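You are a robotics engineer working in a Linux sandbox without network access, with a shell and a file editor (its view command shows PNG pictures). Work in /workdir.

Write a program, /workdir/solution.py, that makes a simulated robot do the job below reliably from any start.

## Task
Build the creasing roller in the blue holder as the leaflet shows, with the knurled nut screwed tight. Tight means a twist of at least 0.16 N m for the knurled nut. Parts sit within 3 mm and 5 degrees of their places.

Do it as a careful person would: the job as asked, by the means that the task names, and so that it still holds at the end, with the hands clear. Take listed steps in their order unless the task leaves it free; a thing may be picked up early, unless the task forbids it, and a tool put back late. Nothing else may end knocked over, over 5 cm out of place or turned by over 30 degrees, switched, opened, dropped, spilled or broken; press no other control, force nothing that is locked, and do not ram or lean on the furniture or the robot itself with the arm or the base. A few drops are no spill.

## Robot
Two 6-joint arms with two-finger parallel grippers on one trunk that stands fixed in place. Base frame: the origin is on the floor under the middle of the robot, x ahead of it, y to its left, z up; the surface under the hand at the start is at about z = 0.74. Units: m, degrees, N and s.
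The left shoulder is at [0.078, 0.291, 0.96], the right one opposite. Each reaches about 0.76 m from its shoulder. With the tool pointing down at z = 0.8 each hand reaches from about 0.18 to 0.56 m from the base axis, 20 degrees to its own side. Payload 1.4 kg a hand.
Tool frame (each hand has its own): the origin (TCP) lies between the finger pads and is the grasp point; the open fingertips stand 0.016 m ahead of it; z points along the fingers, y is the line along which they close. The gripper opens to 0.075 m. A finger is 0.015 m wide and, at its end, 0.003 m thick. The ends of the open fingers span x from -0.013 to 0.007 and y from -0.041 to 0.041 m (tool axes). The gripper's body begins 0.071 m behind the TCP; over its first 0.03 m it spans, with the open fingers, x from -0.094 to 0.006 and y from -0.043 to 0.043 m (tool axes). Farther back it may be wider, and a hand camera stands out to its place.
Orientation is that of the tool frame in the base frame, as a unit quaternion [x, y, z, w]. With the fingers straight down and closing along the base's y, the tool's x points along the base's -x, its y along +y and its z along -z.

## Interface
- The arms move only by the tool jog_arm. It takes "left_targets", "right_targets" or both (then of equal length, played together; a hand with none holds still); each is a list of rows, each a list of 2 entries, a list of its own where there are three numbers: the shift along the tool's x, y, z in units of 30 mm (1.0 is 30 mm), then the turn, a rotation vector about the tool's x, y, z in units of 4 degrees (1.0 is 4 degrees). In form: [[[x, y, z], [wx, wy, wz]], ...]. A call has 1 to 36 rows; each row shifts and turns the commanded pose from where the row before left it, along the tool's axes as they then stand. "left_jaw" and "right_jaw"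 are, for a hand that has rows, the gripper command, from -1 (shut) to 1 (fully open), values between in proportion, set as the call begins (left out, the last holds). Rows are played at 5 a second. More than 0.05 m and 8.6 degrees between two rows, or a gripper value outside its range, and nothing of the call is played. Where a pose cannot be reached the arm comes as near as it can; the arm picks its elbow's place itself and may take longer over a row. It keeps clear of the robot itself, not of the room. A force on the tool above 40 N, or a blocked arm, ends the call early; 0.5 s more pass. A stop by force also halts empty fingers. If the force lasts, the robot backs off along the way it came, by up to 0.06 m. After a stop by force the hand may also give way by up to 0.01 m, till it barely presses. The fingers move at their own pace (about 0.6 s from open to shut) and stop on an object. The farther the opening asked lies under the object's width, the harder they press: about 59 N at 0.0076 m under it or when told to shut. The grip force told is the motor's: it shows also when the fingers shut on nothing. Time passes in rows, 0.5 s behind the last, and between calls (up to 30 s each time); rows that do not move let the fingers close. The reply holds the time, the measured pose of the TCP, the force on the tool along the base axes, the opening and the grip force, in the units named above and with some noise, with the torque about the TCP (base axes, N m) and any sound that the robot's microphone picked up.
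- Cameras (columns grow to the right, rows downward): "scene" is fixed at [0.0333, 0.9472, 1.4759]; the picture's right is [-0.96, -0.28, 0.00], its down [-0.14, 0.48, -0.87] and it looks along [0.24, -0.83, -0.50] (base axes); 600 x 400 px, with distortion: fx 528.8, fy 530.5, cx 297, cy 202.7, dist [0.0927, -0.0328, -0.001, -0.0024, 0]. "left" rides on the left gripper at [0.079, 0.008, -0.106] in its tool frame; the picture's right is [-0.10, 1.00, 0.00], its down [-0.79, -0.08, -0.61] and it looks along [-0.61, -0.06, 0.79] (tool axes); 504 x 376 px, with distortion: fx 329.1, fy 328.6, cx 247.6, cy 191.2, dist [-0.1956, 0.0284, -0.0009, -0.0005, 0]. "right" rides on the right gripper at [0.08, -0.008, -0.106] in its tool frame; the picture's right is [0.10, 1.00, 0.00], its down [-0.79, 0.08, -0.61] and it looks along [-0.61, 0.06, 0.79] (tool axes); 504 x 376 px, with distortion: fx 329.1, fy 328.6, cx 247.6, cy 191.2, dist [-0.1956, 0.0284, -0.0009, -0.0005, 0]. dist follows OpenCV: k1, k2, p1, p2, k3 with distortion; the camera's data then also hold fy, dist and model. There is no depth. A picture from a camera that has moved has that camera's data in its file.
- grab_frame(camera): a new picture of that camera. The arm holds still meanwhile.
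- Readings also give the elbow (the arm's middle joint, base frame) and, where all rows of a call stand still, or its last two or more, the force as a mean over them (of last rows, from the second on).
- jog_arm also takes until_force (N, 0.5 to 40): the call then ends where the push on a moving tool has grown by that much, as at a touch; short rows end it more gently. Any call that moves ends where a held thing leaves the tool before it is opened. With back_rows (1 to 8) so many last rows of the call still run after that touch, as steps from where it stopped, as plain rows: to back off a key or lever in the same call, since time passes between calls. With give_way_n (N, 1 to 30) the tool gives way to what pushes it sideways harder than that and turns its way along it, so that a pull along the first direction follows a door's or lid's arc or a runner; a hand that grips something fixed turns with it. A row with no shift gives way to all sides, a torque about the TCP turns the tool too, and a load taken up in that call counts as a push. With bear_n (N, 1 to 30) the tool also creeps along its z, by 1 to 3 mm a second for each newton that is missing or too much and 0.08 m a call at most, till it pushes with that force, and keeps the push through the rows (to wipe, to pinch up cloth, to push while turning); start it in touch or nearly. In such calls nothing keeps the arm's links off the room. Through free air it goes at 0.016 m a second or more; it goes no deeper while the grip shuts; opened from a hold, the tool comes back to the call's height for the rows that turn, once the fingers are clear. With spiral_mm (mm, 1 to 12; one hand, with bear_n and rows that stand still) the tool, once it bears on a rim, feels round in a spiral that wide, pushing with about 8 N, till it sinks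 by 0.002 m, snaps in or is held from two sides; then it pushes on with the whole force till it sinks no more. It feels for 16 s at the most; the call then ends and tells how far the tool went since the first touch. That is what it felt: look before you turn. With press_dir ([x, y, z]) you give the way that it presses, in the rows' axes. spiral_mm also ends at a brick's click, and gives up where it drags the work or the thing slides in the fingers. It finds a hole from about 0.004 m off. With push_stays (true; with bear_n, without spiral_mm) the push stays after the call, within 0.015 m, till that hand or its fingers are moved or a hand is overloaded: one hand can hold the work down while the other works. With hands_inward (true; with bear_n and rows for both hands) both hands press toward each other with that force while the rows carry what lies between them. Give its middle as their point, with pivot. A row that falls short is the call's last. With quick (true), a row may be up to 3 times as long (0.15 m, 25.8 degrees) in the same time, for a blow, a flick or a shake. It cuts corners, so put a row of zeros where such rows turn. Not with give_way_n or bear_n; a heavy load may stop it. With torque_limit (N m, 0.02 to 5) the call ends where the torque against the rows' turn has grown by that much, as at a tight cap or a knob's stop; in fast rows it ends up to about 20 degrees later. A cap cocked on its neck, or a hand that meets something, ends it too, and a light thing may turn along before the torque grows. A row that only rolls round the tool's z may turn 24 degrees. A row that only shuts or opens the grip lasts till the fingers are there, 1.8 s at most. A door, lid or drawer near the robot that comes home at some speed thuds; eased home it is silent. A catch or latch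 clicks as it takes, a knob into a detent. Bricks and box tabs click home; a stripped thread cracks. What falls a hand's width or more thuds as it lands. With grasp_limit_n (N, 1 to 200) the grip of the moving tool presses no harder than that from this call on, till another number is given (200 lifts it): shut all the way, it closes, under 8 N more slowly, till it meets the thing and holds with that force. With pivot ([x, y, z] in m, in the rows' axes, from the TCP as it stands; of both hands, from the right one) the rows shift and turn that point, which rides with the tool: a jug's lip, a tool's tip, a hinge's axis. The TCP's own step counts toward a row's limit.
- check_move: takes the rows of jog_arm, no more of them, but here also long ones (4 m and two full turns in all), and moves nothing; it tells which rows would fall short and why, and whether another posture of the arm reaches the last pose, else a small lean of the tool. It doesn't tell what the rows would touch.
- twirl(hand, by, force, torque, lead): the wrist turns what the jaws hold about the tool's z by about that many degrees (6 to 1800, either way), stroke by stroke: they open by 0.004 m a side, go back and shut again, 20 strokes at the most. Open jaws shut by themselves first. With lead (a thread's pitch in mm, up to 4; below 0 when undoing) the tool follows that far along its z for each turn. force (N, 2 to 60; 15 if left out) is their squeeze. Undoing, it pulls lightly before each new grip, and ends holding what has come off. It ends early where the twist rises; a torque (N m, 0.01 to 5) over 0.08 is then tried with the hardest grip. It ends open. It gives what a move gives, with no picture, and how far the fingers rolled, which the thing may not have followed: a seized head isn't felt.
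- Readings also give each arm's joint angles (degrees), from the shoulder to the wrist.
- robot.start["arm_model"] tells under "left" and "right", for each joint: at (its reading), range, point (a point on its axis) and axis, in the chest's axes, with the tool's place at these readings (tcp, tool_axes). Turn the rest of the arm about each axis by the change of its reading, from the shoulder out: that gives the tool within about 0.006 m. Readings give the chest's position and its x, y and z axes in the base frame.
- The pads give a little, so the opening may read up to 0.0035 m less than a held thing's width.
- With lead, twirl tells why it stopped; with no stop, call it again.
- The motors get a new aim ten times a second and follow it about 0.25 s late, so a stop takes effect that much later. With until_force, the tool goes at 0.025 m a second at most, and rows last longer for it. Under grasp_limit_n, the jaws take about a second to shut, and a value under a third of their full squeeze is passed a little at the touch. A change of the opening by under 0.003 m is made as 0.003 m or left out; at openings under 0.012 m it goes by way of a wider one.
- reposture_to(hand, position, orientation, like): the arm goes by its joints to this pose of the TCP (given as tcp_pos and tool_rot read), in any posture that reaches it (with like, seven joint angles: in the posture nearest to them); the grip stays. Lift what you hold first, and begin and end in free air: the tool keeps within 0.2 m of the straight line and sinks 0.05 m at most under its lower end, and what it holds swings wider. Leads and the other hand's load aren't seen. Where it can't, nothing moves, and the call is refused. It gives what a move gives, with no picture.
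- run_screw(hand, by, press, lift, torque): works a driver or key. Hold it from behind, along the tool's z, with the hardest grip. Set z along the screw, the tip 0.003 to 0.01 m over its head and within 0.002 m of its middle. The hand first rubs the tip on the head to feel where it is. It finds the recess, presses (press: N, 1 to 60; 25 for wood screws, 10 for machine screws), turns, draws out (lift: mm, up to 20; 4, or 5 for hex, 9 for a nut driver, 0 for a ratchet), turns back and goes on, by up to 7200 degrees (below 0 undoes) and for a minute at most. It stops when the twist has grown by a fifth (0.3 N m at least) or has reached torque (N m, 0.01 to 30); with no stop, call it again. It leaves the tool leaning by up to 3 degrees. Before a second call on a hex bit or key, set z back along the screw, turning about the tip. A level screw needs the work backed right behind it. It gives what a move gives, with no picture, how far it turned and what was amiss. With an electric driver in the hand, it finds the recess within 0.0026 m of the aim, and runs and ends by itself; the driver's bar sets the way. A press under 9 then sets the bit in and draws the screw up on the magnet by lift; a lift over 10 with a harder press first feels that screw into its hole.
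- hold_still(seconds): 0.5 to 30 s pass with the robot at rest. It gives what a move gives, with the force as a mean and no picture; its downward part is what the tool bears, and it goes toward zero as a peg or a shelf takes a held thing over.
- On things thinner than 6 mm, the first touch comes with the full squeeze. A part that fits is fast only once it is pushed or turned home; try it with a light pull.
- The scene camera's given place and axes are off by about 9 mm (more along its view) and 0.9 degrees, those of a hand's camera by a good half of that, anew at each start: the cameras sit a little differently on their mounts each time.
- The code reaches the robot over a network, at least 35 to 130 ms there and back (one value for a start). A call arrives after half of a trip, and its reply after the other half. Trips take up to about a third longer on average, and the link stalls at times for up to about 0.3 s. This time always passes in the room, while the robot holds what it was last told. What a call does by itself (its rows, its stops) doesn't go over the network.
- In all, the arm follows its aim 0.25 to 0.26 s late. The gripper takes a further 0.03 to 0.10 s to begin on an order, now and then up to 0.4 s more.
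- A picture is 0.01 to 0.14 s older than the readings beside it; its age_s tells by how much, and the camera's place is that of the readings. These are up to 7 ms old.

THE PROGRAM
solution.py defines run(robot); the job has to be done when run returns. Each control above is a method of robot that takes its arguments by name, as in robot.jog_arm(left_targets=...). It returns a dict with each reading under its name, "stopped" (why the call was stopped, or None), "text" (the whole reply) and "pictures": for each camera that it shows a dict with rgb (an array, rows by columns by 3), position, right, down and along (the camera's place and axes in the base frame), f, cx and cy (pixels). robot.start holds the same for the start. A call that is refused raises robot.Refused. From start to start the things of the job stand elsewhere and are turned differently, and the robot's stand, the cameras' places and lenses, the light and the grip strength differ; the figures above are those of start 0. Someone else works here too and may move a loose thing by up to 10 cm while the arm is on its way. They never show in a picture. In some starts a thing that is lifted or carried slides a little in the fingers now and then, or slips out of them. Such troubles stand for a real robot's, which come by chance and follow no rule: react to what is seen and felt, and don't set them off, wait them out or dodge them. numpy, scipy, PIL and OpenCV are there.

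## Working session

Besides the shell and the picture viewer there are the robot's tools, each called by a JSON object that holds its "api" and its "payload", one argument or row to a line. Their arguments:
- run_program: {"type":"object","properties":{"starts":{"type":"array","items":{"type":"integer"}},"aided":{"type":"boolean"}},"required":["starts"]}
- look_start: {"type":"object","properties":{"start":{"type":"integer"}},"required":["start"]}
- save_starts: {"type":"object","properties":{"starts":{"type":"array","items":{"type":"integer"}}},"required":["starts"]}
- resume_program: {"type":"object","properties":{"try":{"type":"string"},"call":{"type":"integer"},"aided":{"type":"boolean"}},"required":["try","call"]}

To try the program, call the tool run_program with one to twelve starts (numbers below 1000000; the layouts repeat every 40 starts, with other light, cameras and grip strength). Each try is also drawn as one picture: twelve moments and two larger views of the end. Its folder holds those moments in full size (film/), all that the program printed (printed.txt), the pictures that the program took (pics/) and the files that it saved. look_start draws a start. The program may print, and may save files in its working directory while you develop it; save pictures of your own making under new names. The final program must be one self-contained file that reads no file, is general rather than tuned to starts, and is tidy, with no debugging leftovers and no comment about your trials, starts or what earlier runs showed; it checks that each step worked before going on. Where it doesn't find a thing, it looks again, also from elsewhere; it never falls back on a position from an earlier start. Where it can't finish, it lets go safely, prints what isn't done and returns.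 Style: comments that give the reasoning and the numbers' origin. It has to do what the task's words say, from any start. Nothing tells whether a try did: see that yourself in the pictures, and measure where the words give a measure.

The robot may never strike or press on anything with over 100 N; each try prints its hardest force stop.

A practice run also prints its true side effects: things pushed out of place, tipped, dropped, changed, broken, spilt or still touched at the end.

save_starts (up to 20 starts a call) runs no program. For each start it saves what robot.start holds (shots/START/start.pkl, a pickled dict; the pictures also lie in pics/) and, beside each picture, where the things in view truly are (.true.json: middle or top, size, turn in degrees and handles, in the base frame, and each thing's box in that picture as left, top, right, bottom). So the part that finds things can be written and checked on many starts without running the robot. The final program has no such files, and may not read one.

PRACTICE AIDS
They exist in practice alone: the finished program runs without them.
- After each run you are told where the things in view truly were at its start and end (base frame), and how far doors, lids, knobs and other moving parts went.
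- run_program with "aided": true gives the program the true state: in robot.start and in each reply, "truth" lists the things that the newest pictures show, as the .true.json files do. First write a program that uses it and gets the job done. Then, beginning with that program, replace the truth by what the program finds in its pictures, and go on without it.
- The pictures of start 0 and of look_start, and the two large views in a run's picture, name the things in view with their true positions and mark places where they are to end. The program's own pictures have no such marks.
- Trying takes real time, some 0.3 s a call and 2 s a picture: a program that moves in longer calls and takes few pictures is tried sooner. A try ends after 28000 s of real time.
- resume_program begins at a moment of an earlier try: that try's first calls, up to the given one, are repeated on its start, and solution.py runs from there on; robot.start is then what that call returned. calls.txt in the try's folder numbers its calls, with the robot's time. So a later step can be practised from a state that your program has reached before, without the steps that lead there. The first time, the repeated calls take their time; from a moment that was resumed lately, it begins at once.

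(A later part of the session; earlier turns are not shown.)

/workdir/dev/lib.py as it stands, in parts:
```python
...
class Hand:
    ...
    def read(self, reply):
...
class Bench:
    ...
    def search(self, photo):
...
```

```bash
cd /workdir; wc -l src/*.py; cat src/f_steps.py
```

```text
  257 src/a_base.py
  454 src/b_vision.py
  214 src/c_map.py
  292 src/d_motion.py
  317 src/e_job.py
  444 src/f_steps.py
   26 src/z_dev.py
 2004 total


# ----------------------------------------------------------------------------------------
# The job itself.
# ----------------------------------------------------------------------------------------
BACK = pose((-0.05, 0, 0.03))   # the way by which open fingers leave the spindle
TRIES = 8
HOVER = 0.016                   # the spindle's foot is carried so high over the holder's top
# A bore catches the tip from 1.4 mm (nut) or 2.5 mm off. If that fails twice, the aim is varied
# in steps of that size, along the camera's view (x) and across it.
AIMS = np.array([(0, 0), (0, 0), (-1, 0), (0, 0), (0, 1), (0, -1), (1, 0), (-1, 1), (-1, -1)])
# A hand that leans by more than 30 degrees sees too little of the bore in its fingers to aim
# it. A ring that needs such a lean, or one toward the robot, is first put down elsewhere.
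DIRECT_TILTS = (10, 15, 20, 0, 25, 30)
ALL_TILTS = (10, 0, 20, -10, 30, 35, -20, 40, 45, 50)


class Job(Bench):

    # -- Holding ---------------------------------------------------------------------------

    def measure_held(self, hand, standing=False):
        """Takes a picture and brings the grip up to date with it; returns the picture."""
        photo, held = self.look(hand), hand.held
        seen = held.measure(photo, hand.tool_in(photo), standing)
        note("  held", *held.last, "at", (hand.pose @ inverse(held.grip))[:3, 3] * 1e3, truth(self, held.kind.name))
        if not seen:
            raise Askew("the %s sits badly in the fingers" % held.kind.name)
        return photo

    def grasp(self, hand, kind, frame, width):
        """Shuts the fingers on a thing that stands at a frame; says whether they have it."""
        # 4.5 mm under the width gives about 25 N. That is ample for a ring, and fingers that
        # cannot snap shut do not flick it away if it slips. The spindle needs the full grip.
        hand.jaws(0 if kind is SPINDLE else width - 0.0045)
        note("  grasp", hand.opening, width, hand.reply[hand.name + "_gripper_force"])
        if abs(hand.opening - width) > 0.0025:
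            return False
        hand.held = Held(kind, inverse(frame) @ hand.pose, hand.opening)
        try:
            if kind is SPINDLE or frame[2, :3] @ hand.pose[:3, 2] < -np.cos(np.radians(33)):
                self.measure_held(hand, standing=True)
        except Askew:
            return False
        return True

    def set_down(self, hand, spot, yaw):
        """Stands what the hand holds on the mat."""
        held = hand.held
        self.travel(hand, spun(yaw, spot + 0.04 * UP) @ held.grip)
        hand.slide(spun(yaw, spot + 0.015 * UP) @ held.grip, 0.008)
        hand.sink(spun(yaw, spot - 0.01 * UP) @ held.grip, push=0.007)
        hand.jaws(held.width + 0.02)
        hand.slide(raised(hand.pose, 0.05), 0.01)
        self.look(hand)

    def empty_hands(self):
        for hand in self.hands:
            if hand.held:
                hand.slide(raised(hand.pose, 0.02), 0.005)
                spot = self.free_spot(HANDY)
                self.set_down(hand, spot, hand.bearing(spot))

    def sits(self, hand, kind, level):
        """Whether a picture shows a part's top round the spindle, with its bottom at a level."""
        photo = hand.past_fingers(self.look(hand))
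        middle = self.axis(level + kind.height)
        toward = unit((photo.camera.pose[:3, 3] - middle) * (1, 1, 0))
        face = np.vstack([circle(0.0085), circle(kind.radius - 0.004)])
        # The shaft hides a strip of the far half.
        face = face[(face @ toward > 0) | (abs(face @ np.cross(UP, toward)) > 0.008)]
        points = middle + face + np.vstack([np.zeros(3), circle(0.002, count=8)])[:, None]
        shown = photo.shows(points)
        tinted = has_tint(photo.tones_at(points), kind.tint) & shown
        shares = tinted.sum(1) / np.maximum(shown.sum(1), len(face) / 2)
        note("  sits", kind.name, round(shares.max(), 2), round(shown.mean(), 2), truth(self, kind.name))
        return shares.max() > 0.6

    def inspect(self, hand, kind, level):
        """The same from where the hand is and, in case of doubt, from other sides."""
        if self.sits(hand, kind, level):
            return True
        spot = self.axis(level + kind.height + 0.05)
        for offset in (0, 35, -35):
            target = spun(hand.bearing(spot) + offset, spot) @ pose((-0.07, 0, 0)) @ holding(25, 0)
            if hand.reach(target, hand.arm.zero) is not None:
                self.travel(hand, target)
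                if self.sits(hand, kind, level):
                    return True
        return False

    # -- The spindle -----------------------------------------------------------------------

    def take_spindle(self):
        """Grips the spindle in its block; returns the plan."""
        near = self.axis(TABLE)
        for _ in range(TRIES):
            block = self.find(BLOCK, near)
            near, plan = self.chart.place(block), self.plan_spindle(block)
            if plan is None:
                # Something beyond the table may have looked like it.
                block.gone = True
                continue
            hand = plan.hand
            note("spindle", hand.name, round(plan.cost, 2), plan.tilt)

            def source():
                return self.frame(block, BLOCK_LEVEL) @ spun(plan.pick)

            hand.jaws(plan.opening)
            self.travel(hand, source() @ BACK @ plan.grip)
            block = self.sight(hand, block)
            if not block:
                continue
            hand.slide(raised(source(), 0.008) @ plan.grip, 0.01)
            block = self.sight(hand, block)
            if block:
                hand.sink(source() @ plan.grip)
                hand.settle(source() @ plan.grip, 0.0007, 0.002)
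                # The block is loose, and may shift a little in the grip and again in the lift.
                block = self.chart.renew(block)
                if self.grasp(hand, SPINDLE, source(), 2 * SHAFT_RADIUS):
                    self.chart.renew(block)
                    if self.draw(hand):
                        self.in_block = False
                        return plan
                hand.jaws(plan.opening)
            hand.slide(hand.pose @ inverse(plan.grip) @ BACK @ plan.grip)
        raise Trouble("the spindle could not be gripped")

    def draw(self, hand):
        """Lifts the spindle; says whether it has left the block, and else sets it down again."""
        hand.slide(raised(hand.pose, HOLDER_TOP + HOVER + LAG - BLOCK_LEVEL), 0.004)
        # One that has slid back all the way may even have its flange outside the picture.
        with suppress(Askew):
            self.measure_held(hand)
            if hand.held_frame[2, 3] > TABLE + BLOCK.height - 0.004:
                return True
        print("Trying again: the spindle slid back into its block.")
        hand.sink(raised(hand.pose, -FOOT))
        return False

    def regrip(self, plan):
        """Leaves the spindle standing on the mat, down to which it has slid, and grips it anew."""
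        print("Trying again: the spindle slid down to the mat.")
        hand, frame = plan.hand, plan.hand.held_frame
        grip = raised(hand.held.grip, frame[2, 3] - TABLE)
        frame = spun(yaw_of(frame), (*frame[:2, 3], TABLE))
        # On its small foot it only stays up if it leans by under 5 degrees.
        hand.settle(raised(frame, 0.004) @ grip, 0.001, 0.002)
        hand.sink(raised(frame, -0.01) @ grip, 0.003, 0.006)
        note("  stood", frame[:3, 3] * 1e3, gap(frame, hand.pose @ inverse(grip)) * (1e3, 1e3, 1e3, 57, 57, 57), truth(self, "spindle"))
        hand.jaws(plan.opening)
        hand.sink(frame @ plan.grip, 0.01)
        fit = find_top(hand.past_fingers(hand.photo()[0]), SPINDLE, frame)
        note("  standing", fit.support, fit.values * 1e3, truth(self, "spindle"))
        frame = frame @ pose((*fit.values[:2], 0))
        hand.settle(frame @ plan.grip, 0.0007, 0.002)
        if not self.grasp(hand, SPINDLE, frame, 2 * SHAFT_RADIUS):
            raise Trouble("the spindle could not be gripped anew")
        hand.slide(raised(hand.pose, 0.025), 0.004)

    def carry(self, plan, goal):
        """Brings the held spindle to a frame; returns (photo, frame) pairs from the way.

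        It goes low and in stages of 5 cm: if it slides, its foot meets the mat before its
        tip has left the fingers, and the next picture shows that before it has dragged far.
        """
        hand, shots = plan.hand, []
        for _ in range(3 * TRIES):
            try:
                shots.append((self.measure_held(hand), hand.held_frame))
                grounded = hand.held_frame[2, 3] < TABLE + 0.006
            except Askew:
                # It takes a slide of over 4 cm to bring the flange to the picture's edge.
                grounded = True
            if grounded:
                self.regrip(plan)
                continue
            stages = line(hand.held_frame, goal, 0.05, 30)
            missing = gap(stages[0], goal)
            if missing[2] > 0.006:
                hand.slide(raised(hand.pose, missing[2] + LAG), 0.004)
            elif np.linalg.norm(missing[:2]) > 0.005 or np.linalg.norm(missing[3:]) > 0.04:
                stages[1][2, 3] = goal[2, 3]
                hand.slide(stages[1] @ hand.held.grip, 0.012)
            else:
                return shots
        raise Trouble("the spindle could not be carried to the holder")

    def mount_spindle(self):
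        plan = self.take_spindle()
        hand, yaw = plan.hand, plan.place
        source = raised(hand.held_frame, HOLDER_TOP + HOVER - hand.held_frame[2, 3])

        def over(lift):
            """The spindle's frame with its foot's end so high over the holder's top."""
            return self.frame(self.holder, HOLDER_TOP + lift) @ spun(yaw)

        for attempt in range(TRIES):
            if attempt:
                # It may have turned in the fingers. The way back to the block shows its foot.
                foot = find_foot(self.carry(plan, source) + self.carry(plan, over(HOVER)))
                yaw -= (yaw + foot + 45) % 90 - 45
                note("  yaw", yaw, plan.place)
            self.carry(plan, over(HOVER))
            hand.sink(over(0.003) @ hand.held.grip)
            with suppress(Askew):
                self.measure_held(hand)
                hand.settle(over(0.003) @ hand.held.grip, 0.0004, 0.0025)
                note("  aimed", gap(over(0), hand.held_frame)[:3] * 1e3)
                if hand.sink(over(-0.008) @ hand.held.grip, 0.003) > 0.004:
                    hand.feel(0.003)
                    note("  felt", gap(over(0), hand.held_frame)[:3] * 1e3)
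                hand.sink(over(-FOOT - 0.001) @ hand.held.grip, 0.005)
                # It is only let go where a picture shows at least half of its foot in the socket.
                self.measure_held(hand)
                if hand.held_frame[2, 3] < HOLDER_TOP - FOOT / 2:
                    break
        else:
            raise Trouble("the spindle's foot would not go into the socket")
        away = over(-FOOT) @ BACK @ hand.held.grip
        hand.jaws(plan.opening)
        hand.slide(away, 0.01)
        self.built = [(FLANGE_RADIUS, SOCKET_LEVEL + FLANGE), (SHAFT_RADIUS, TIP_LEVEL)]
        if not self.inspect(hand, SPINDLE, SOCKET_LEVEL):
            raise Trouble("the spindle does not stand in the holder")

    # -- The rings -------------------------------------------------------------------------

    def pick(self, mark, plan):
        """Takes a ring off the mat; says whether the hand has it."""
        hand, kind = plan.hand, mark.kind

        def source():
            return spun(plan.pick, self.frame(mark)[:3, 3])

        def clear():
            return mark and self.stance(hand, source(), plan.grip, (0,), plan.opening - 0.002,
                                        self.posts(mark)) is not None

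        hand.jaws(plan.opening)
        self.travel(hand, raised(source(), 0.05) @ plan.grip)
        mark = self.sight(hand, mark)
        if not clear():
            return False
        hand.slide(raised(source(), kind.height / 2 + 0.012) @ plan.grip, 0.008)
        mark = self.sight(hand, mark)
        if clear():
            hand.sink(source() @ plan.grip, 0.008)
            hand.settle(source() @ plan.grip, 0.001, 0.002)
            mark.gone = True
            if not self.grasp(hand, kind, source(), 2 * kind.radius):
                hand.jaws(plan.opening)
        hand.slide(raised(hand.pose, max(TABLE + 0.06 - hand.pose[2, 3], 0.001)), 0.01)
        return hand.held is not None

    def fetch(self, kind, near):
        """Gets a ring into a hand that can bring it over the spindle; returns the plan."""
        failed = []
        for _ in range(TRIES):
            mark = self.find(kind, near)
            near, spot = self.chart.place(mark), None
            # A lean of the hand that has failed twice is not tried again.
            direct, other = ([tilt for tilt in tilts if failed.count(tilt) < 2]
                             for tilts in (DIRECT_TILTS, ALL_TILTS))
            plan = self.plan_ring(mark, self.axis(TIP_LEVEL), (0.022, -0.05), direct)
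            if plan is None:
                spot = self.free_spot(HANDY)
                plan = self.plan_ring(mark, spot, (0.04, 0), other)
            if plan is None:
                # Something beyond the table may have looked like it.
                mark.gone = True
                continue
            note(kind.name, plan.hand.name, round(plan.cost, 2), plan.tilt, spot)
            if not self.pick(mark, plan):
                failed.append(plan.tilt)
            elif spot is None:
                return plan
            else:
                self.set_down(plan.hand, spot, plan.place)
                near = spot
        raise Trouble("the %s could not be gripped" % kind.name)

    def thread_on(self, plan, level):
        """Brings the held ring over the tip and down the spindle, as near to a level as it goes."""
        hand, held = plan.hand, plan.hand.held
        kind, tip = held.kind, self.axis(TIP_LEVEL)
        aside = kind.radius + 0.018

        def over(lift, x=0.0, y=0.0):
            return spun(plan.place, tip) @ pose((x, y, lift)) @ held.grip

        self.travel(hand, over(0.022, y=aside))
        for attempt, aim in enumerate(AIMS * (kind.bore - END_RADIUS)):
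            if attempt % 3 == 0:
                # From beside it, one picture shows both the ring and the tip.
                for side in (aside, -aside):
                    hand.slide(over(0.022, y=side), 0.01)
                    photo = hand.past_fingers(self.measure_held(hand))
                    seen = find_tip(photo, self.axis(TIP_LEVEL), spun(hand.bearing(tip))[:3, 1])
                    note("  tip", seen is not None, seen is not None and (seen - self.axis(TIP_LEVEL)) * 1e3, self.axis(TIP_LEVEL) * 1e3, truth(self, "spindle"))
                    if seen is not None:
                        tip = seen
                        break
                hand.slide(over(0.022), 0.01)
            hand.slide(over(0.013, *aim), 0.005)
            hand.sink(over(0.005, *aim))
            self.measure_held(hand)
            hand.settle(over(0.003, *aim), 0.0005, 0.0015)
            note("  aimed", gap(over(0), hand.pose)[:3] * 1e3)
            if hand.sink(over(-0.009, *aim), 0.003) < 0.004:
                break
            note("  on the tip")
            hand.slide(over(0.022), 0.005)
        else:
            raise Askew("the %s would not go over the tip" % kind.name)
        # The tip must stay 5 mm short of the gripper's body; the ring slides the rest.
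        depth = min(TIP_LEVEL - level - 0.001,
                    apply(held.grip, PAD)[2] - 0.076 / held.grip[2, 2] - 0.011)
        hand.sink(over(-min(depth, 0.03)), 0.005)
        hand.sink(over(-depth), 0.012)
        note("  down", gap(over(-depth), hand.pose)[2:3] * 1e3, round(depth, 4))
        hand.jaws(2 * kind.radius + 0.016)
        hand.slide(hand.pose @ inverse(held.grip) @ BACK @ held.grip, 0.01)

    def stack(self, kind):
        level = TIP_LEVEL - NUT_ENTRY if kind is NUT else self.built[-2][1]
        near = HANDY
        for _ in range(TRIES):
            try:
                self.empty_hands()
                plan = self.fetch(kind, near)
                self.thread_on(plan, level)
                if not self.inspect(plan.hand, kind, level):
                    raise Trouble("the %s has not gone down to its place" % kind.name)
                break
            except Askew as trouble:
                print("Trying again: %s." % trouble)
            except Slipped as slip:
                print("Trying again: %s." % slip)
                note(slip)
                hand, near = slip.hand, slip.hand.pose[:3, 3]
                hand.jaws(WIDE)
                hand.slide(raised(hand.pose, 0.03), 0.01)
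                # It may have fallen right onto the spindle.
                if (np.linalg.norm((near - self.axis(TIP_LEVEL))[:2]) < 0.03
                        and self.inspect(hand, kind, level)):
                    break
        else:
            raise Trouble("%d tries were not enough" % TRIES)
        self.built.insert(-1, (kind.radius, level + kind.height))

    # -- The nut ---------------------------------------------------------------------------

    def screw_nut(self):
        hand, grip, first, last = self.plan_strokes()
        note("strokes", hand.name, round(np.degrees(np.arcsin(grip[0, 2]))), first, last)
        seat, turned, snug = self.built[-3][1], 0.0, False

        def at(yaw, lift=0.0):
            level = max(TIP_LEVEL - NUT_ENTRY - PITCH * turned / 360, seat)
            return spun(yaw, self.axis(TIP_LEVEL) + (level + lift - TIP_LEVEL) * UP) @ grip

        def yaw_now():
            return yaw_of(hand.pose @ inverse(grip))

        middle = (first + last) / 2
        hand.jaws(NUT_OPENING)
        self.travel(hand, at(middle, 0.03))
        self.look(hand)
        hand.slide(at(middle, 0.03), 0.01)
        hand.slide(at(middle, 0.008), 0.008)
        hand.sink(at(middle))
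        # The nut has about six turns to go, and up to one more before its thread takes.
        while turned < 10 * 360:
            yaws = np.linspace(yaw_now(), first, int(abs(first - yaw_now()) / 7) + 2)
            hand.follow([hand.pose] + [at(yaw) for yaw in yaws[1:]])
            self.look(hand)
            hand.settle(at(first), 0.001, 0.0015, 3)
            hand.jaws(0)
            if abs(hand.opening - 2 * NUT.radius) > 0.003:
                raise Trouble("the fingers missed the nut")
            if not snug:
                # Aiming 2 mm low presses the nut into its thread with about 2 N.
                stroke = [at(yaw, -0.002 - PITCH * (first - yaw) / 360)
                          for yaw in np.arange(first - 6, last - 1, -6)]
                snug = not hand.follow([at(first)] + stroke, torque_limit=0.2)
            elif self.tighten(hand, [at(yaw) for yaw in np.arange(first, last, -2)[:36]]):
                break
            else:
                snug = False
            note("  stroke", round(turned), round(yaw_now()), gap(at(yaw_now()), hand.pose)[:3] * 1e3,
                 hand.reply[hand.name + "_ft_torque"], snug, truth(self, NUT.name))
            turned += first - yaw_now()
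            hand.jaws(NUT_OPENING)
        else:
            raise Trouble("the nut turns without getting tight")
        hand.jaws(NUT_OPENING)
        hand.slide(raised(hand.pose, 0.03), 0.01)
        if turned < 4.5 * 360 or not self.inspect(hand, NUT, seat):
            raise Trouble("the nut is stiff, but not down on the collar")

    def tighten(self, hand, poses):
        """Turns on in small steps; says whether the twist has passed 0.16 N m for sure."""
        twists = []
        for step in zip(poses, poses[1:]):
            hand.follow(step)
            twists.append(hand.reply[hand.name + "_ft_torque"][2])
            if twists[-1] > 0.42:
                break
        note("  twists", twists)
        # The wrist's friction adds up to 0.1 N m to the reading.
        return len(twists) > 1 and np.mean(twists[-2:]) > 0.16 + 0.1

    def let_go(self):
        """Leaves nothing in the fingers, and both hands out of the way."""
        with suppress(Slipped):
            self.empty_hands()
        for hand in self.hands:
            hand.jaws(min(hand.opening + 0.012, WIDE))
            self.park(hand)


def run(robot):
    job = Job(robot)
    steps = [("look the bench over", job.survey),
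             ("put the spindle into the holder", job.mount_spindle),
             *[("put the %s on" % kind.name, partial(job.stack, kind)) for kind in (*STACK, NUT)],
             ("screw the nut tight", job.screw_nut),
             ("take the hands away", job.let_go)]
    for number, (name, step) in enumerate(steps):
        try:
            step()
            mark_step(job, number)
        except (Trouble, robot.Refused) as trouble:
            print("Could not %s: %s." % (name, trouble))
            print("Not done: %s." % "; ".join(name for name, _ in steps[number:]))
            try:
                job.let_go()
            except (Trouble, robot.Refused) as trouble:
                print("Could not take the hands away: %s." % trouble)
            return
    print("The creasing roller is built and its nut is tight.")
```

```bash
cd /workdir; cat src/d_motion.py; cat src/e_job.py
```

```text
# ----------------------------------------------------------------------------------------
# Moving a hand to true poses.
# ----------------------------------------------------------------------------------------
STILL = [[0, 0, 0], [0, 0, 0]]
LAG = 0.005     # a rising hand trails its command by about so much
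GAIN = 0.7      # each move scatters by about 0.4 mm, so a miss is not taken out in full


def line(a, b, step=0.02, angle=6.0):
    """Poses along the straight way from a to b, both included."""
    six = gap(a, b)
    count = max(np.linalg.norm(six[:3]) / step, np.degrees(np.linalg.norm(six[3:])) / angle, 1)
    return [moved(a, six * t) for t in np.linspace(0, 1, int(np.ceil(count)) + 1)]


def hand_balls(opening):
    """Balls (x, y, z, radius) in the tool frame that cover fingers, gripper and camera."""
    fingers = []
    for side in (-1, 1):
        end, base = finger_corners(opening, side).reshape(2, 2, 2, 3)
        for up, across in product(np.linspace(0, 1, 8), np.linspace(0, 1, 8)):
            level = end + up * (base - end)
            fingers.extend(level[0] + across * (level[1] - level[0]))
    rail = [(x, y, -0.078, 0.007) for x, y in product(np.linspace(-0.087, 0, 7),
                                                      np.linspace(-0.04, 0.04, 7))]
    stalk = [(x, 0, -0.128, 0.014) for x in (0.0, 0.02, 0.04, 0.06)]
    return np.vstack([np.c_[fingers, np.zeros(len(fingers))], rail, stalk,
                      [(0.083, 0, -0.122, 0.028), (-0.044, 0, -0.115, 0.036)]])


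def carried(frame, balls):
    return np.c_[apply(frame, balls[:, :3]), balls[:, 3]]


def balls_round(kind):
    return np.c_[np.vstack([circle(kind.radius), circle(kind.radius, kind.height)]), np.zeros(48)]


class Held:
    """A thing in the fingers: the tool's pose in its frame, and the opening that it gives."""

    def __init__(self, kind, grip, width):
        self.kind, self.grip, self.width = kind, grip, width

    def measure(self, photo, tool, standing):
        """Brings the grip up to date with a picture; says whether the thing shows as it should."""
        frame, pad = tool @ inverse(self.grip), apply(self.grip, PAD)
        # Where it was just gripped, its size in the picture tells how deep it sits.
        fit = find_top(photo, self.kind, frame, 0.001 if standing else 1e-5)
        if not standing and (np.linalg.norm(fit.values[:2]) > 0.0003 or fit.support < 0.6):
            # A picture hardly tells a slide down from one toward the camera, but weight makes
            # a thing slide down, by some millimetres, and swing by some degrees on the pads.
            # The long spindle can go much farther than a ring.
            guess, spread = fit.values, np.array([0.0006, 0.0006, 0.003, 0.06])
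            if self.kind is SPINDLE:
                guess = find_flange(photo, frame, pad)
                spread += abs(guess[:4])
            fit = fit_top(photo, self.kind, frame, spread, guess, pad)
        self.last = fit.values * (1e3, 1e3, 1e3, 57.3, 1e3), fit.support  # DEV
        if fit.support < 0.5:
            return False
        self.grip = inverse(slid(fit.values, pad)) @ self.grip
        return True


class Hand:
    """One arm. All poses here are true ones, on the map; the readings stay inside."""

    def __init__(self, robot, name, chart):
        self.robot, self.name, self.chart, self.arm = robot, name, chart, chart.arms[name]
        self.side = 1 if name == "left" else -1
        self.angles, self.play, self.slack = self.arm.zero, np.zeros(6), np.zeros(6)
        self.held = None
        self.misreads = []          # the tool by each picture, seen from the tool as read
        self.read(robot.start)

    def read(self, reply):
        self.reply = reply
        self.opening = reply[self.name + "_opening"]
        *vector, scalar = unit(np.array(reply[self.name + "_tool_rot"]))
        rotation = turn(2 * np.arctan2(np.linalg.norm(vector), scalar) * unit(np.array(vector)))
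        # The joint angles are rounded to 0.1 degrees, nearly 1 mm; the tool's place is finer.
        rounded = np.radians(reply[self.name + "_joint angles"])[self.arm.joints]
        self.reading = pose(reply[self.name + "_tcp_pos"], rotation)
        misread = np.median(self.misreads or [np.zeros(3)], 0)
        angles = self.arm.solve(self.reading @ pose(misread), rounded)[0]
        # A motor that turns back first crosses its joint's play.
        width = abs(Kinematics.USUAL[Kinematics.PLAY]) + np.radians(0.02)
        self.play = np.clip(self.play + (angles - self.angles) / width, -1, 1)
        self.angles = angles
        return reply

    def true_angles(self, angles):
        errors = self.chart.errors(self.name)
        return angles + self.arm.levers(angles, self.play) @ errors + self.slack

    def frames(self, angles):
        """Where the joints and the tool truly are when these angles are read."""
        return self.arm.chain(self.true_angles(angles), self.chart.links[self.name])

    def tool(self, angles):
        return self.frames(angles)[6]

    @property
    def pose(self):
        return self.tool(self.angles)

    @property
    def held_frame(self):
        return self.pose @ inverse(self.held.grip)

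    @property
    def load(self):
        """Balls in the tool frame round what the fingers hold."""
        if self.held is None:
            return np.zeros((0, 4))
        return carried(inverse(self.held.grip), balls_round(self.held.kind))

    def reach(self, target, guess, caution=1.0):
        """Joint angles for a true pose, or None if they come near a joint's end."""
        angles, reached = self.arm.solve(target, guess, self.tool)
        if not reached:
            return None
        both = np.array([angles, self.true_angles(angles)])
        # The straighter the elbow, the farther it is off its reading and the less it follows it.
        read, true = both[:, 2] - Kinematics.STRAIGHT
        steady = min(read, true) > np.radians(6 + 8 * caution) and (
            abs(true - read) < (0.9 - 0.35 * caution) * np.tan(min(read, 1.5)))
        room = caution * np.radians([6, 6, 6, 4, 6, 4])
        inside = np.all((both > self.arm.low + room) & (both < self.arm.high - room))
        return angles if steady and inside else None

    def reach_toward(self, target, guess, caution, most):
        """The same, with the pose drawn in toward the shoulder as reach needs, by most at most."""
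        inward = np.append(unit(self.arm.shoulder[:2] - target[:2, 3]), 0)
        for pull in np.arange(0, most + 0.01, 0.02):
            angles = self.reach(pose(pull * inward) @ target, guess, caution)
            if angles is not None:
                return angles
        return None

    def bearing(self, place):
        """Direction of a place from the shoulder, in degrees."""
        return np.degrees(np.arctan2(*(np.asarray(place)[:2] - self.arm.shoulder[:2])[::-1]))

    def balls(self, angles, shape):
        """Balls round the hand, its wrist and its forearm at these joint angles."""
        frames = self.frames(angles)
        elbow, wrist, knuckle, roll = frames[2:6, :3, 3]
        limb = [(elbow + wrist) / 2, wrist, knuckle, 1.6 * knuckle - 0.6 * roll, roll]
        return np.vstack([carried(frames[6], shape), np.c_[limb, np.full(5, 0.045)]])

    def jog(self, rows, **options):
        """Plays rows, 36 to a call; says whether they all ran."""
        for first in range(0, len(rows), 36):
            reply = self.read(self.robot.jog_arm(
                **{self.name + "_targets": rows[first:first + 36]}, **options))
            if reply["stopped"]:
                note("  stopped:", reply["stopped"])
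            # Empty fingers have either gone slack or shut.
            if self.held and (reply[self.name + "_gripper_force"] < 5 or self.opening < 0.005):
                kind, self.held = self.held.kind, None
                raise Slipped(self, kind)
            if reply["stopped"] or "out of reach" in reply["text"]:
                return False
        return True

    def jog_through(self, stops, **options):
        """Runs through joint angles; the first is where the command now stands."""
        way = stops[:1]
        for a, b in zip(stops, stops[1:]):
            way += list(np.linspace(a, b, int(abs(b - a).max() / np.radians(8)) + 2)[1:])
        tools = [self.arm.chain(angles)[6] for angles in way]
        steps = [inverse(a) @ b for a, b in zip(tools, tools[1:])]
        rows = [[(s[:3, 3] / 0.03).tolist(), (np.degrees(turn_vector(s[:3, :3])) / 4).tolist()]
                for s in steps]
        # After a brisk move the arm needs a moment more to come to rest.
        rests = min(1 + int(abs(way[-1] - way[-2]).max() / np.radians(1.5)), 3)
        return self.jog(rows + [STILL] * rests, **options)

    def follow(self, poses, **options):
        """Runs through true poses; the first is where the command now stands."""
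        way = [self.angles]
        for target in poses:
            way.append(self.arm.solve(target, way[-1], self.tool)[0])
        return self.jog_through(way[1:], **options)

    def slide(self, target, step=0.02, **options):
        return self.follow(line(self.pose, target, step), **options)

    def settle(self, target, across=0.0005, along=0.001, tries=6):
        """Creeps up on a pose. The joints stick, so each try adds what is still missing."""
        for _ in range(tries):
            miss = gap(self.pose, target)
            if (np.hypot(*miss[:2]) < across and abs(miss[2]) < along
                    and np.linalg.norm(miss[3:]) < np.radians(0.6)):
                return
            if not self.slide(moved(self.pose, GAIN * miss)):
                return

    def sink(self, target, step=0.004, push=0.009):
        """Goes down to a pose in short calls; returns how far above it the hand came to rest.

        In free air the hand trails its command by up to 5 mm. Where it trails by more than
        push, it bears on something, with about 1 N for each further millimetre.
        """
        lag = 0.0
        while True:
            before = self.pose
            miss = gap(before, target)
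            if miss[2] > -0.0007:
                return -miss[2]
            if lag > push:
                self.slide(raised(before, lag - 0.004))
                return -miss[2]
            shift = GAIN * miss
            shift[2] = max(miss[2] - 0.0005, -step)
            if not self.slide(moved(before, shift), max(step / 3, 0.002)):
                return -gap(self.pose, target)[2]
            lag += gap(before, self.pose)[2] - shift[2]

    def feel(self, width):
        """Bears down on a rim and spirals till what it holds sinks into the hole."""
        down = (-self.pose[2, :3]).tolist()
        self.jog([STILL] * 3, bear_n=6, spiral_mm=1000 * width, press_dir=down)

    def jaws(self, opening):
        self.held = None
        self.jog([STILL], **{self.name + "_jaw": float(np.clip(2 * opening / WIDE - 1, -1, 1))})

    def photo(self):
        """A new picture, and its view for the map."""
        photo = Photo(self.robot.grab_frame(camera=self.name)["pictures"][self.name])
        tool = photo.camera.pose @ inverse(self.arm.seat)
        self.misreads.append(apply(inverse(self.reading), tool[:3, 3]))
        self.angles = self.arm.solve(tool, self.angles)[0]
        view = View(self.name, self.angles, self.arm.levers(self.angles, self.play),
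                    self.slack.copy(), photo.camera, [])
        self.chart.aim(view)
        return photo, view

    def past_fingers(self, photo):
        """The picture without the fingers and the gripper's body."""
        body = np.array(list(product((0.006, -0.09), (-0.07, 0.07), (-0.064, -0.1))))
        for part in (finger_corners(self.opening, -1), finger_corners(self.opening, 1), body):
            photo = photo.without(apply(self.tool_in(photo), part))
        return photo

    def tool_in(self, photo):
        return photo.camera.pose @ inverse(self.chart.seat(self.name))


# An upright obstacle: a rectangle about a frame's origin, widened by a radius, up to top.
Post = namedtuple("Post", "frame half radius top")
# The robot's own shelf, and the wall on its right.
FIXTURES = [Post(pose(), (0.165, 0.44), 0.0, 0.855), Post(pose((0, -1, 0)), (2, 0.46), 0.0, 2.0)]
LEAFLET_TOP, LEAFLET_LEAN = 1.01, np.radians(28)


def bare_mat(photos):
    """Points on the table, 5 mm apart, and how much bare mat lies round each (m)."""
    mat = False
    for photo in photos:
        points, tones, seen = photo.plan(TABLE, (0.15, -0.6), (0.9, 0.6), 0.005)
        mat = mat | ndimage.binary_opening(has_tint(tones, "mat") & seen, np.ones((2, 2)))
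    return points, 0.005 * ndimage.distance_transform_edt(mat)


def leaflet_front(points, bare):
    """(y, x) along the foot of the leaflets: where a wide stretch without mat begins."""
    covered = ndimage.binary_opening(bare == 0, np.ones((14, 16)))      # larger than any part
    covered[points[..., 0] < 0.529], covered[-1] = False, True
    front = points[np.argmax(covered, 0), 0, 0] - 0.005
    return points[0, :, 1], ndimage.minimum_filter1d(front, 5)


def clearance(balls, posts, front):
    """How near these balls come to anything that stands on the table."""
    x, y, z, radius = balls.T
    edge = np.interp(y, *front)
    nearest = np.maximum((edge - x) * np.cos(LEAFLET_LEAN) + (z - TABLE) * np.sin(LEAFLET_LEAN),
                         z - LEAFLET_TOP)
    for post in posts:
        outside = abs(apply(inverse(post.frame), balls[:, :3])[:, :2]) - post.half
        beside = (np.linalg.norm(np.maximum(outside, 0), axis=1) + np.minimum(outside.max(1), 0)
                  - post.radius)
        above = z - post.top
        nearest = np.minimum(nearest, np.where((beside > 0) & (above > 0), np.hypot(beside, above),
                                               np.maximum(beside, above)))
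    return (nearest - radius).min()


# ----------------------------------------------------------------------------------------
# The bench: looking it over, getting about on it, choosing grips.
# ----------------------------------------------------------------------------------------
# The left hand's views (x, y, yaw, tilt); the right hand's are their mirror images. Together
# they show all of the mat within reach about three times, from varied postures.
SURVEY = ((0.28, 0.18, -15, 0), (0.44, 0.18, -15, 10), (0.40, 0.12, -75, 10),
          (0.40, 0.36, -90, -10), (0.32, 0.12, 45, 0), (0.40, 0.0, 75, -20),
          (0.44, 0.24, 90, -20))
SURVEY_LEVEL = 0.97             # the fingertips pass 5 cm over the spindle
PARKING = (0.25, 0.38, 1.0)
HANDY = (0.31, 0.0)             # both hands reach here with ease
HOLDER_TOP = TABLE + 0.034
BLOCK_LEVEL, SOCKET_LEVEL = TABLE + BLOCK.height - FOOT, HOLDER_TOP - FOOT      # of the foot's end
TIP_LEVEL = SOCKET_LEVEL + TIP
SPINDLE_GRIP = TIP - 0.068      # low on the shaft, with the tip just clear of the gripper's body
NUT_OPENING = 0.043


def holding(tilt, height):
    """The tool's pose in the frame of an upright thing that it holds at this height."""
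    return pose(height * UP - leaning(tilt) @ PAD, leaning(tilt))


def holding_ring(kind, tilt, spare=0.0025):
    """The same for a ring, with the fingers' lowest corner at least spare over its bottom."""
    slant = np.radians(abs(tilt))
    return holding(tilt, max(spare + 0.005 * np.cos(slant) + 0.006 * np.sin(slant),
                             kind.height / 2))


# pick and place are the yaws (degrees) of the thing's frame where it is taken and put.
Plan = namedtuple("Plan", "cost hand tilt grip opening pick place")


class Bench:
    def __init__(self, robot):
        self.chart = Map(robot.start)
        self.hands = [Hand(robot, name, self.chart) for name in self.chart.arms]
        self.mat = None
        self.front = ((0.0,), (0.53,))      # till the leaflets are seen, they may be that near
        self.holder = None
        self.in_block = True
        self.built = []                     # (radius, top) of what stands in the holder

    # -- Looking ---------------------------------------------------------------------------

    def marks(self, kind):
        """Where things of a kind were seen and not missed since, the best known first."""
        return sorted((m for m in self.chart.marks if m.kind is kind and not m.gone),
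                      key=lambda m: -m.seen)

    def frame(self, mark, z=TABLE):
        return raised(placed(self.chart.place(mark)), z)

    def axis(self, z):
        """The point of the mounted spindle at a level."""
        return self.frame(self.holder, z)[:3, 3]

    def shoot(self, hand):
        photo, view = hand.photo()
        if hand.opening > WIDE - 0.0004:
            self.chart.note_fingertips(hand.name, photo)
        return photo, view

    def search(self, photo):
        boxes = []
        # Under the roller, too little of the holder shows to go by.
        for kind in (BLOCK,) if self.built else (HOLDER, BLOCK):
            known = self.marks(kind)[:1] if self.holder else []
            box = known and trace_box(photo, kind, self.chart.place(known[0]), known=True)
            if not box and not (known and kind is HOLDER):
                box = find_box(photo, kind)
            boxes += [box] if box else []
        return boxes + find_rings(photo)

    def look(self, hand):
        """Takes a picture and brings the map and the hand's own pose up to date with it."""
        photo, view = self.shoot(hand)
        rest, bottom = hand.past_fingers(photo), HOLDER_TOP
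        if hand.held:
            rest = rest.without(carried(hand.tool_in(photo), hand.load)[:, :3], 15)
        for radius, top in self.built:
            rest = rest.without(apply(self.frame(self.holder, 0),
                                      np.vstack([circle(radius, bottom), circle(radius, top)])))
            bottom = top
        self.chart.add(view, rest, self.search(rest))
        hand.slack = view.slack
        return photo

    def lookouts(self, swing=0):
        return [(hand, spun(hand.side * yaw + swing, (x, hand.side * y, SURVEY_LEVEL))
                 @ pose(rotation=leaning(tilt)))
                for hand in self.hands for x, y, yaw, tilt in SURVEY]

    def survey(self):
        shots = []
        for swing in (0, 15):
            for hand, target in self.lookouts(swing):
                if hand.reach(target, hand.arm.zero) is not None:
                    self.travel(hand, target)
                    photo, view = self.shoot(hand)
                    shots.append((hand.past_fingers(photo), view))
            self.chart.calibrate(shots, self.search)
            if self.marks(HOLDER):
                break
        else:
            raise Trouble("the holder is nowhere to be seen")
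        self.holder = self.marks(HOLDER)[0]
        self.mat = bare_mat([photo for photo, _ in shots])
        self.front = leaflet_front(*self.mat)

    def find(self, kind, near):
        """A mark for a thing. If it has none, the views that show near best come first."""
        def offside(lookout):
            eye = lookout[1] @ lookout[0].arm.seat
            return -unit(np.append(near[:2], TABLE) - eye[:3, 3]) @ eye[:3, 2]

        for hand, target in sorted(self.lookouts(), key=offside) + self.lookouts(-15):
            if self.marks(kind):
                break
            if hand.reach(target, hand.arm.zero) is not None:
                note("  hunting", kind.name, hand.name)
                hand.jaws(WIDE)
                self.travel(hand, target)
                self.look(hand)
        if not self.marks(kind):
            raise Trouble("the %s is nowhere to be seen" % kind.name)
        return self.marks(kind)[0]

    def sight(self, hand, mark):
        """Looks for a thing at its mark; returns the mark it has now, or None if it's away."""
        photo = self.look(hand)
        for other, _ in self.chart.views[-1].sightings:
            if (other.kind is mark.kind and
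                    np.linalg.norm((self.chart.place(other) - self.chart.place(mark))[:2]) < 0.005):
                return other
        # Shade or a flat view may hide it from the search, but not from one who knows its circles.
        kind, level = (SPINDLE, BLOCK_LEVEL) if mark.kind is BLOCK else (mark.kind, TABLE)
        fit = find_top(hand.past_fingers(photo), kind, pose(self.frame(mark, level)[:3, 3]))
        note("  second sight", mark.kind.name, mark.gone, fit.support, fit.values * 1e3)
        if fit.support > 0.68:
            return self.chart.renew(mark, fit.values[:2])
        note("  not there", mark.kind.name, self.chart.place(mark))
        mark.gone = True
        return None

    # -- Getting about ---------------------------------------------------------------------

    def posts(self, but=None, spindle=True):
        posts = list(FIXTURES)
        for mark in self.chart.marks:
            if mark.gone or mark is but:
                continue
            frame, kind = self.frame(mark, 0), mark.kind
            if isinstance(kind, Ring):
                posts.append(Post(frame, (0, 0), kind.radius, TABLE + kind.height))
                continue
            posts.append(Post(frame, (kind.half, kind.half), 0, TABLE + kind.height))
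            if kind is BLOCK and self.in_block:
                posts.append(Post(frame, (0, 0), SHAFT_RADIUS, BLOCK_LEVEL + TIP))
            if kind is HOLDER:
                # Its ears run along y, whichever quarter turn the mark has.
                quarters = round(self.chart.place(mark)[2] / (np.pi / 2))
                posts.append(Post(frame @ spun(-90 * quarters), (0.012, 0.052), 0, TABLE + 0.012))
                posts += [Post(frame, (0, 0), radius, top) for radius, top in self.built if spindle]
        return posts

    def overhead(self, hand, angles):
        """A stop that has the hand and its load 3 cm over the spindle's tip, if there is one."""
        tool = hand.tool(angles)
        lowest = carried(tool, np.vstack([hand_balls(WIDE), hand.load]))[:, 2].min()
        found = hand.reach_toward(raised(tool, max(0.935 - lowest, 0)), angles, 1.0, 0.28)
        return [] if found is None else [found]

    def route(self, hand, goal):
        """The way through joint angles to a goal: straight if that is clear, else over the top."""
        shape, posts = np.vstack([hand_balls(hand.opening), hand.load]), self.posts()
        start = hand.angles
        rise, sink = (self.overhead(hand, angles) for angles in (start, goal))

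        def room(angles):
            balls = hand.balls(angles, shape)
            return min(clearance(balls, posts, self.front), balls[:, 2].min() - TABLE)

        enough = min(0.018, 0.8 * room(start), 0.8 * room(goal))
        options = []
        for stops in ([], sink, rise, rise + sink):
            stops, way = [start, *stops, goal], [start]
            for a, b in zip(stops, stops[1:]):
                # Even steps of at most 3 cm and 6 degrees of the tool.
                tools = [hand.arm.chain(a + t * (b - a))[6] for t in np.linspace(0, 1, 7)]
                count = 6 * max(max(np.linalg.norm(g[:3]) / 0.03, np.linalg.norm(g[3:]) / 0.105)
                                for g in map(gap, tools, tools[1:]))
                way += list(np.linspace(a, b, int(count) + 2)[1:])
            options.append((min(room(q) for a, b in zip(way, way[1:])
                                for q in ((a + b) / 2, b)), way))
            if options[-1][0] >= enough:
                break
        least, way = max(options, key=lambda option: option[0])
        if least < min(enough, 0.004) - 0.001:
            raise Trouble("no clear way for the %s hand" % hand.name)
        return way

    def travel(self, hand, target):
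        for other in self.hands:
            if other is not hand:
                self.park(other)
        self.drive(hand, target)

    def drive(self, hand, target):
        goal = hand.reach_toward(target, hand.arm.zero, 0.4, 0.06)
        if goal is None:
            raise Trouble("a place is out of the %s hand's reach" % hand.name)
        hand.slack = np.zeros(6)
        for _ in range(3):
            if hand.jog_through(self.route(hand, goal)):
                return
            hand.slide(raised(hand.pose, 0.02))
        raise Trouble("the %s arm was stopped on its way" % hand.name)

    def park(self, hand):
        target = pose(np.multiply(PARKING, (1, hand.side, 1)), leaning(0))
        if np.linalg.norm(gap(hand.pose, target)[:3]) > 0.04:
            self.drive(hand, target)

    # -- Choosing a grip -------------------------------------------------------------------

    def stance(self, hand, frame, grip, lifts, opening, posts):
        """The cost of working at these heights over a frame with this grip; None if it can't."""
        angles, shape, room = hand.arm.zero, hand_balls(opening), 1.0
        for lift in lifts:
            angles = hand.reach(raised(frame, lift) @ grip, angles)
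            if angles is None:
                return None
            room = min(room, clearance(hand.balls(angles, shape), posts, self.front))
        if room < 0.003:
            return None
        # A bent elbow and a wrist near its middle place the hand best.
        elbow = min(angles[2], hand.true_angles(angles)[2])
        return (max(0.015 - room, 0) / 0.004 + (angles[5] / 1.2) ** 2
                + max(np.radians(50) - elbow, 0) / 0.2)

    def plan_spindle(self, block):
        source, socket = self.frame(block, BLOCK_LEVEL), self.frame(self.holder, SOCKET_LEVEL)
        plans = []
        for hand, tilt in product(self.hands, (15, 25, 35, 45, 55)):
            grip = holding(tilt, SPINDLE_GRIP)
            # The foot fits the socket every quarter turn.
            for yaw in range(0, 90, 15):
                both = []
                for frame, but in ((source, block), (socket, None)):
                    ahead = hand.bearing(frame[:3, 3]) - np.degrees(turn_vector(frame[:3, :3])[2])
                    first = yaw + 90 * np.floor((ahead - yaw) / 90)
                    options = [(self.stance(hand, frame @ spun(a), grip, (0.045, 0), 0.05,
                                            self.posts(but)), a) for a in (first, first + 90)]
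                    both += sorted((cost, a) for cost, a in options if cost is not None)[:1]
                if len(both) == 2:
                    plans.append(Plan(both[0][0] + both[1][0] + tilt / 15, hand, tilt, grip, 0.05,
                                      both[0][1], both[1][1]))
        return min(plans, key=lambda plan: plan.cost, default=None)

    def best_stance(self, hand, place, grip, lifts, opening, posts):
        """(cost, yaw) of the best way to turn the hand about a round thing, or None."""
        best = None
        for offset in (0, 15, -15, 30, -30, 45, -45, 60, -60, 75, -75, 90, -90, 105, -105):
            if best and best[0] < (np.radians(abs(offset)) / 1.2) ** 2:
                break
            yaw = hand.bearing(place) + offset
            cost = self.stance(hand, spun(yaw, place), grip, lifts, opening, posts)
            if cost is not None and (best is None or cost < best[0]):
                best = (cost, yaw)
        return best

    def plan_ring(self, mark, goal, lifts, tilts):
        """The cheapest hand and tilt that take a ring from its mark to a goal, or None."""
        kind, best = mark.kind, None
        # Among close neighbours the fingers open less far.
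        for opening in (2 * kind.radius + 0.02, 2 * kind.radius + 0.009):
            for tilt, hand in product(tilts, self.hands):
                grip, cost = holding_ring(kind, tilt), abs(tilt - 10) / 10
                if best and best.cost < cost:
                    continue
                place = self.best_stance(hand, goal, grip, lifts, opening, self.posts(mark, False))
                pick = place and self.best_stance(hand, self.frame(mark)[:3, 3], grip, (0.05, 0),
                                                  opening, self.posts(mark))
                cost += pick[0] + place[0] if pick else np.inf
                if cost < (best.cost if best else np.inf):
                    best = Plan(cost, hand, tilt, grip, opening, pick[1], place[1])
            if best:
                break
        return best

    def plan_strokes(self):
        """The hand and grip that turn the nut farthest in one go, and the first and last yaw."""
        options, tip, posts = [], self.axis(TIP_LEVEL), self.posts(spindle=False)
        for hand, tilt in product(self.hands, range(10, 45, 5)):
            grip, ends = holding_ring(NUT, tilt, 0.0045), []
            for way in (1, -1):
                yaws = hand.bearing(tip) + way * np.arange(0, 91, 6)
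                fits = [self.stance(hand, spun(yaw, tip), grip, (-NUT_ENTRY,), NUT_OPENING, posts)
                        is not None for yaw in yaws]
                ends.append(yaws[max((fits + [False]).index(False) - 1, 0)])
            options.append((ends[0] - ends[1] - 2 * tilt, hand, grip, *ends))
        return max(options, key=lambda option: (option[3] - option[4] >= 48, option[0]))[1:]

    def free_spot(self, near):
        """The place on the mat nearest to near that has room for a ring and the fingers."""
        points, bare = self.mat
        spots = points[bare > 0.035]
        posts = self.posts()
        for spot in spots[np.argsort(np.linalg.norm(spots[:, :2] - near[:2], axis=1))][::3]:
            if (clearance(np.array([[*spot, 0.0]]), posts, self.front) > 0.055
                    and np.linalg.norm(spot - self.axis(TABLE)) > 0.11):
                return spot
        raise Trouble("there is no room on the mat")
```

```bash
cd /workdir; cat > /tmp/askew.py <<'EOF'
import glob,re
tot=0;low=[];runs=0
for f in sorted(glob.glob('runs/0[34]*_start*/notes.txt')):
    L=open(f).read().splitlines()
    on=False;had=False
    for l in L:
        if re.search(r'^\d+ spindle (left|right)',l): on=True;had=True
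        if 'sits spindle' in l: on=False
        if on and ' held ' in l:
            m=re.search(r'held \[(.*?)\] ([\d.]+) at',l)
            if m:
                tot+=1
                if float(m.group(2))<0.62: low.append((f,l[:170]))
    runs+=had
print(runs,tot,len(low))
for x in low: print(*x)
EOF
python /tmp/askew.py | tail -40; ls runs | sed 's/_start.*//' | uniq -c | tail -25 | tr '\n' ' '
```

```text
94 840 1
runs/044_start1041/notes.txt 42   held [-0.36 -3.68 -2.07  4.48 -0.  ] 0.275 at [394.99 172.61 784.53] [([0.393, 0.172, 0.846], 1, -84.0)]
      4 023       1 024       1 025       1 026       1 027       8 028       4 029       2 030      12 031      12 032      12 033      12 034      12 041       1 042       1 043       8 044       1 045       6 046       8 047      12 048      12 049       6 050       8 051       8 052       6 053 
```

```bash
cd /workdir; for d in runs/050_start*; do echo "== $d"; cat $d/printed.txt | tail -4 | cut -c1-160; grep MADE $d/notes.txt; done; ls runs/053_start228/ runs/053_start228/pics | tail -30
```

```text
== runs/050_start202
The creasing roller is built and its nut is tight.
51   MADE SLIDE (5, 0, 0.025) 0.0109
== runs/050_start204
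The creasing roller is built and its nut is tight.
52   MADE SLIDE (5, 0, 0) 0.011
== runs/050_start218
The creasing roller is built and its nut is tight.
44   MADE SLIDE (2, 0.04, 0) 0.0112
== runs/050_start228
Could not put the spindle into the holder: the spindle could not be carried to the holder.
Not done: put the spindle into the holder; put the feed wheel on; put the short spacer on; put the creasing wheel on; put the long spacer on; put the creasing w
Could not take the hands away: the spindle slipped out of the fingers.
48   MADE SLIDE (2, 0.05, 0) 0.0108
== runs/050_start260
Could not put the spindle into the holder: the spindle could not be carried to the holder.
Not done: put the spindle into the holder; put the feed wheel on; put the short spacer on; put the creasing wheel on; put the long spacer on; put the creasing w
Could not take the hands away: the spindle slipped out of the fingers.
59   MADE SLIDE (6, 0, 0.04) 0.0099
== runs/050_start300
The creasing roller is built and its nut is tight.
44   MADE SLIDE (2, 0.022, 0) 0.0112
023_right.json
023_right.png
025_right.json
025_right.png
028_right.json
028_right.png
030_right.json
030_right.png
033_right.json
033_right.png
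035_right.json
035_right.png
038_right.json
038_right.png
044_left.json
044_left.png
046_left.json
046_left.png
052_left.json
052_left.png
055_left.json
055_left.png
056_left.json
056_left.png
058_left.json
058_left.png
081_left.json
081_left.png
103_left.json
103_left.png
```

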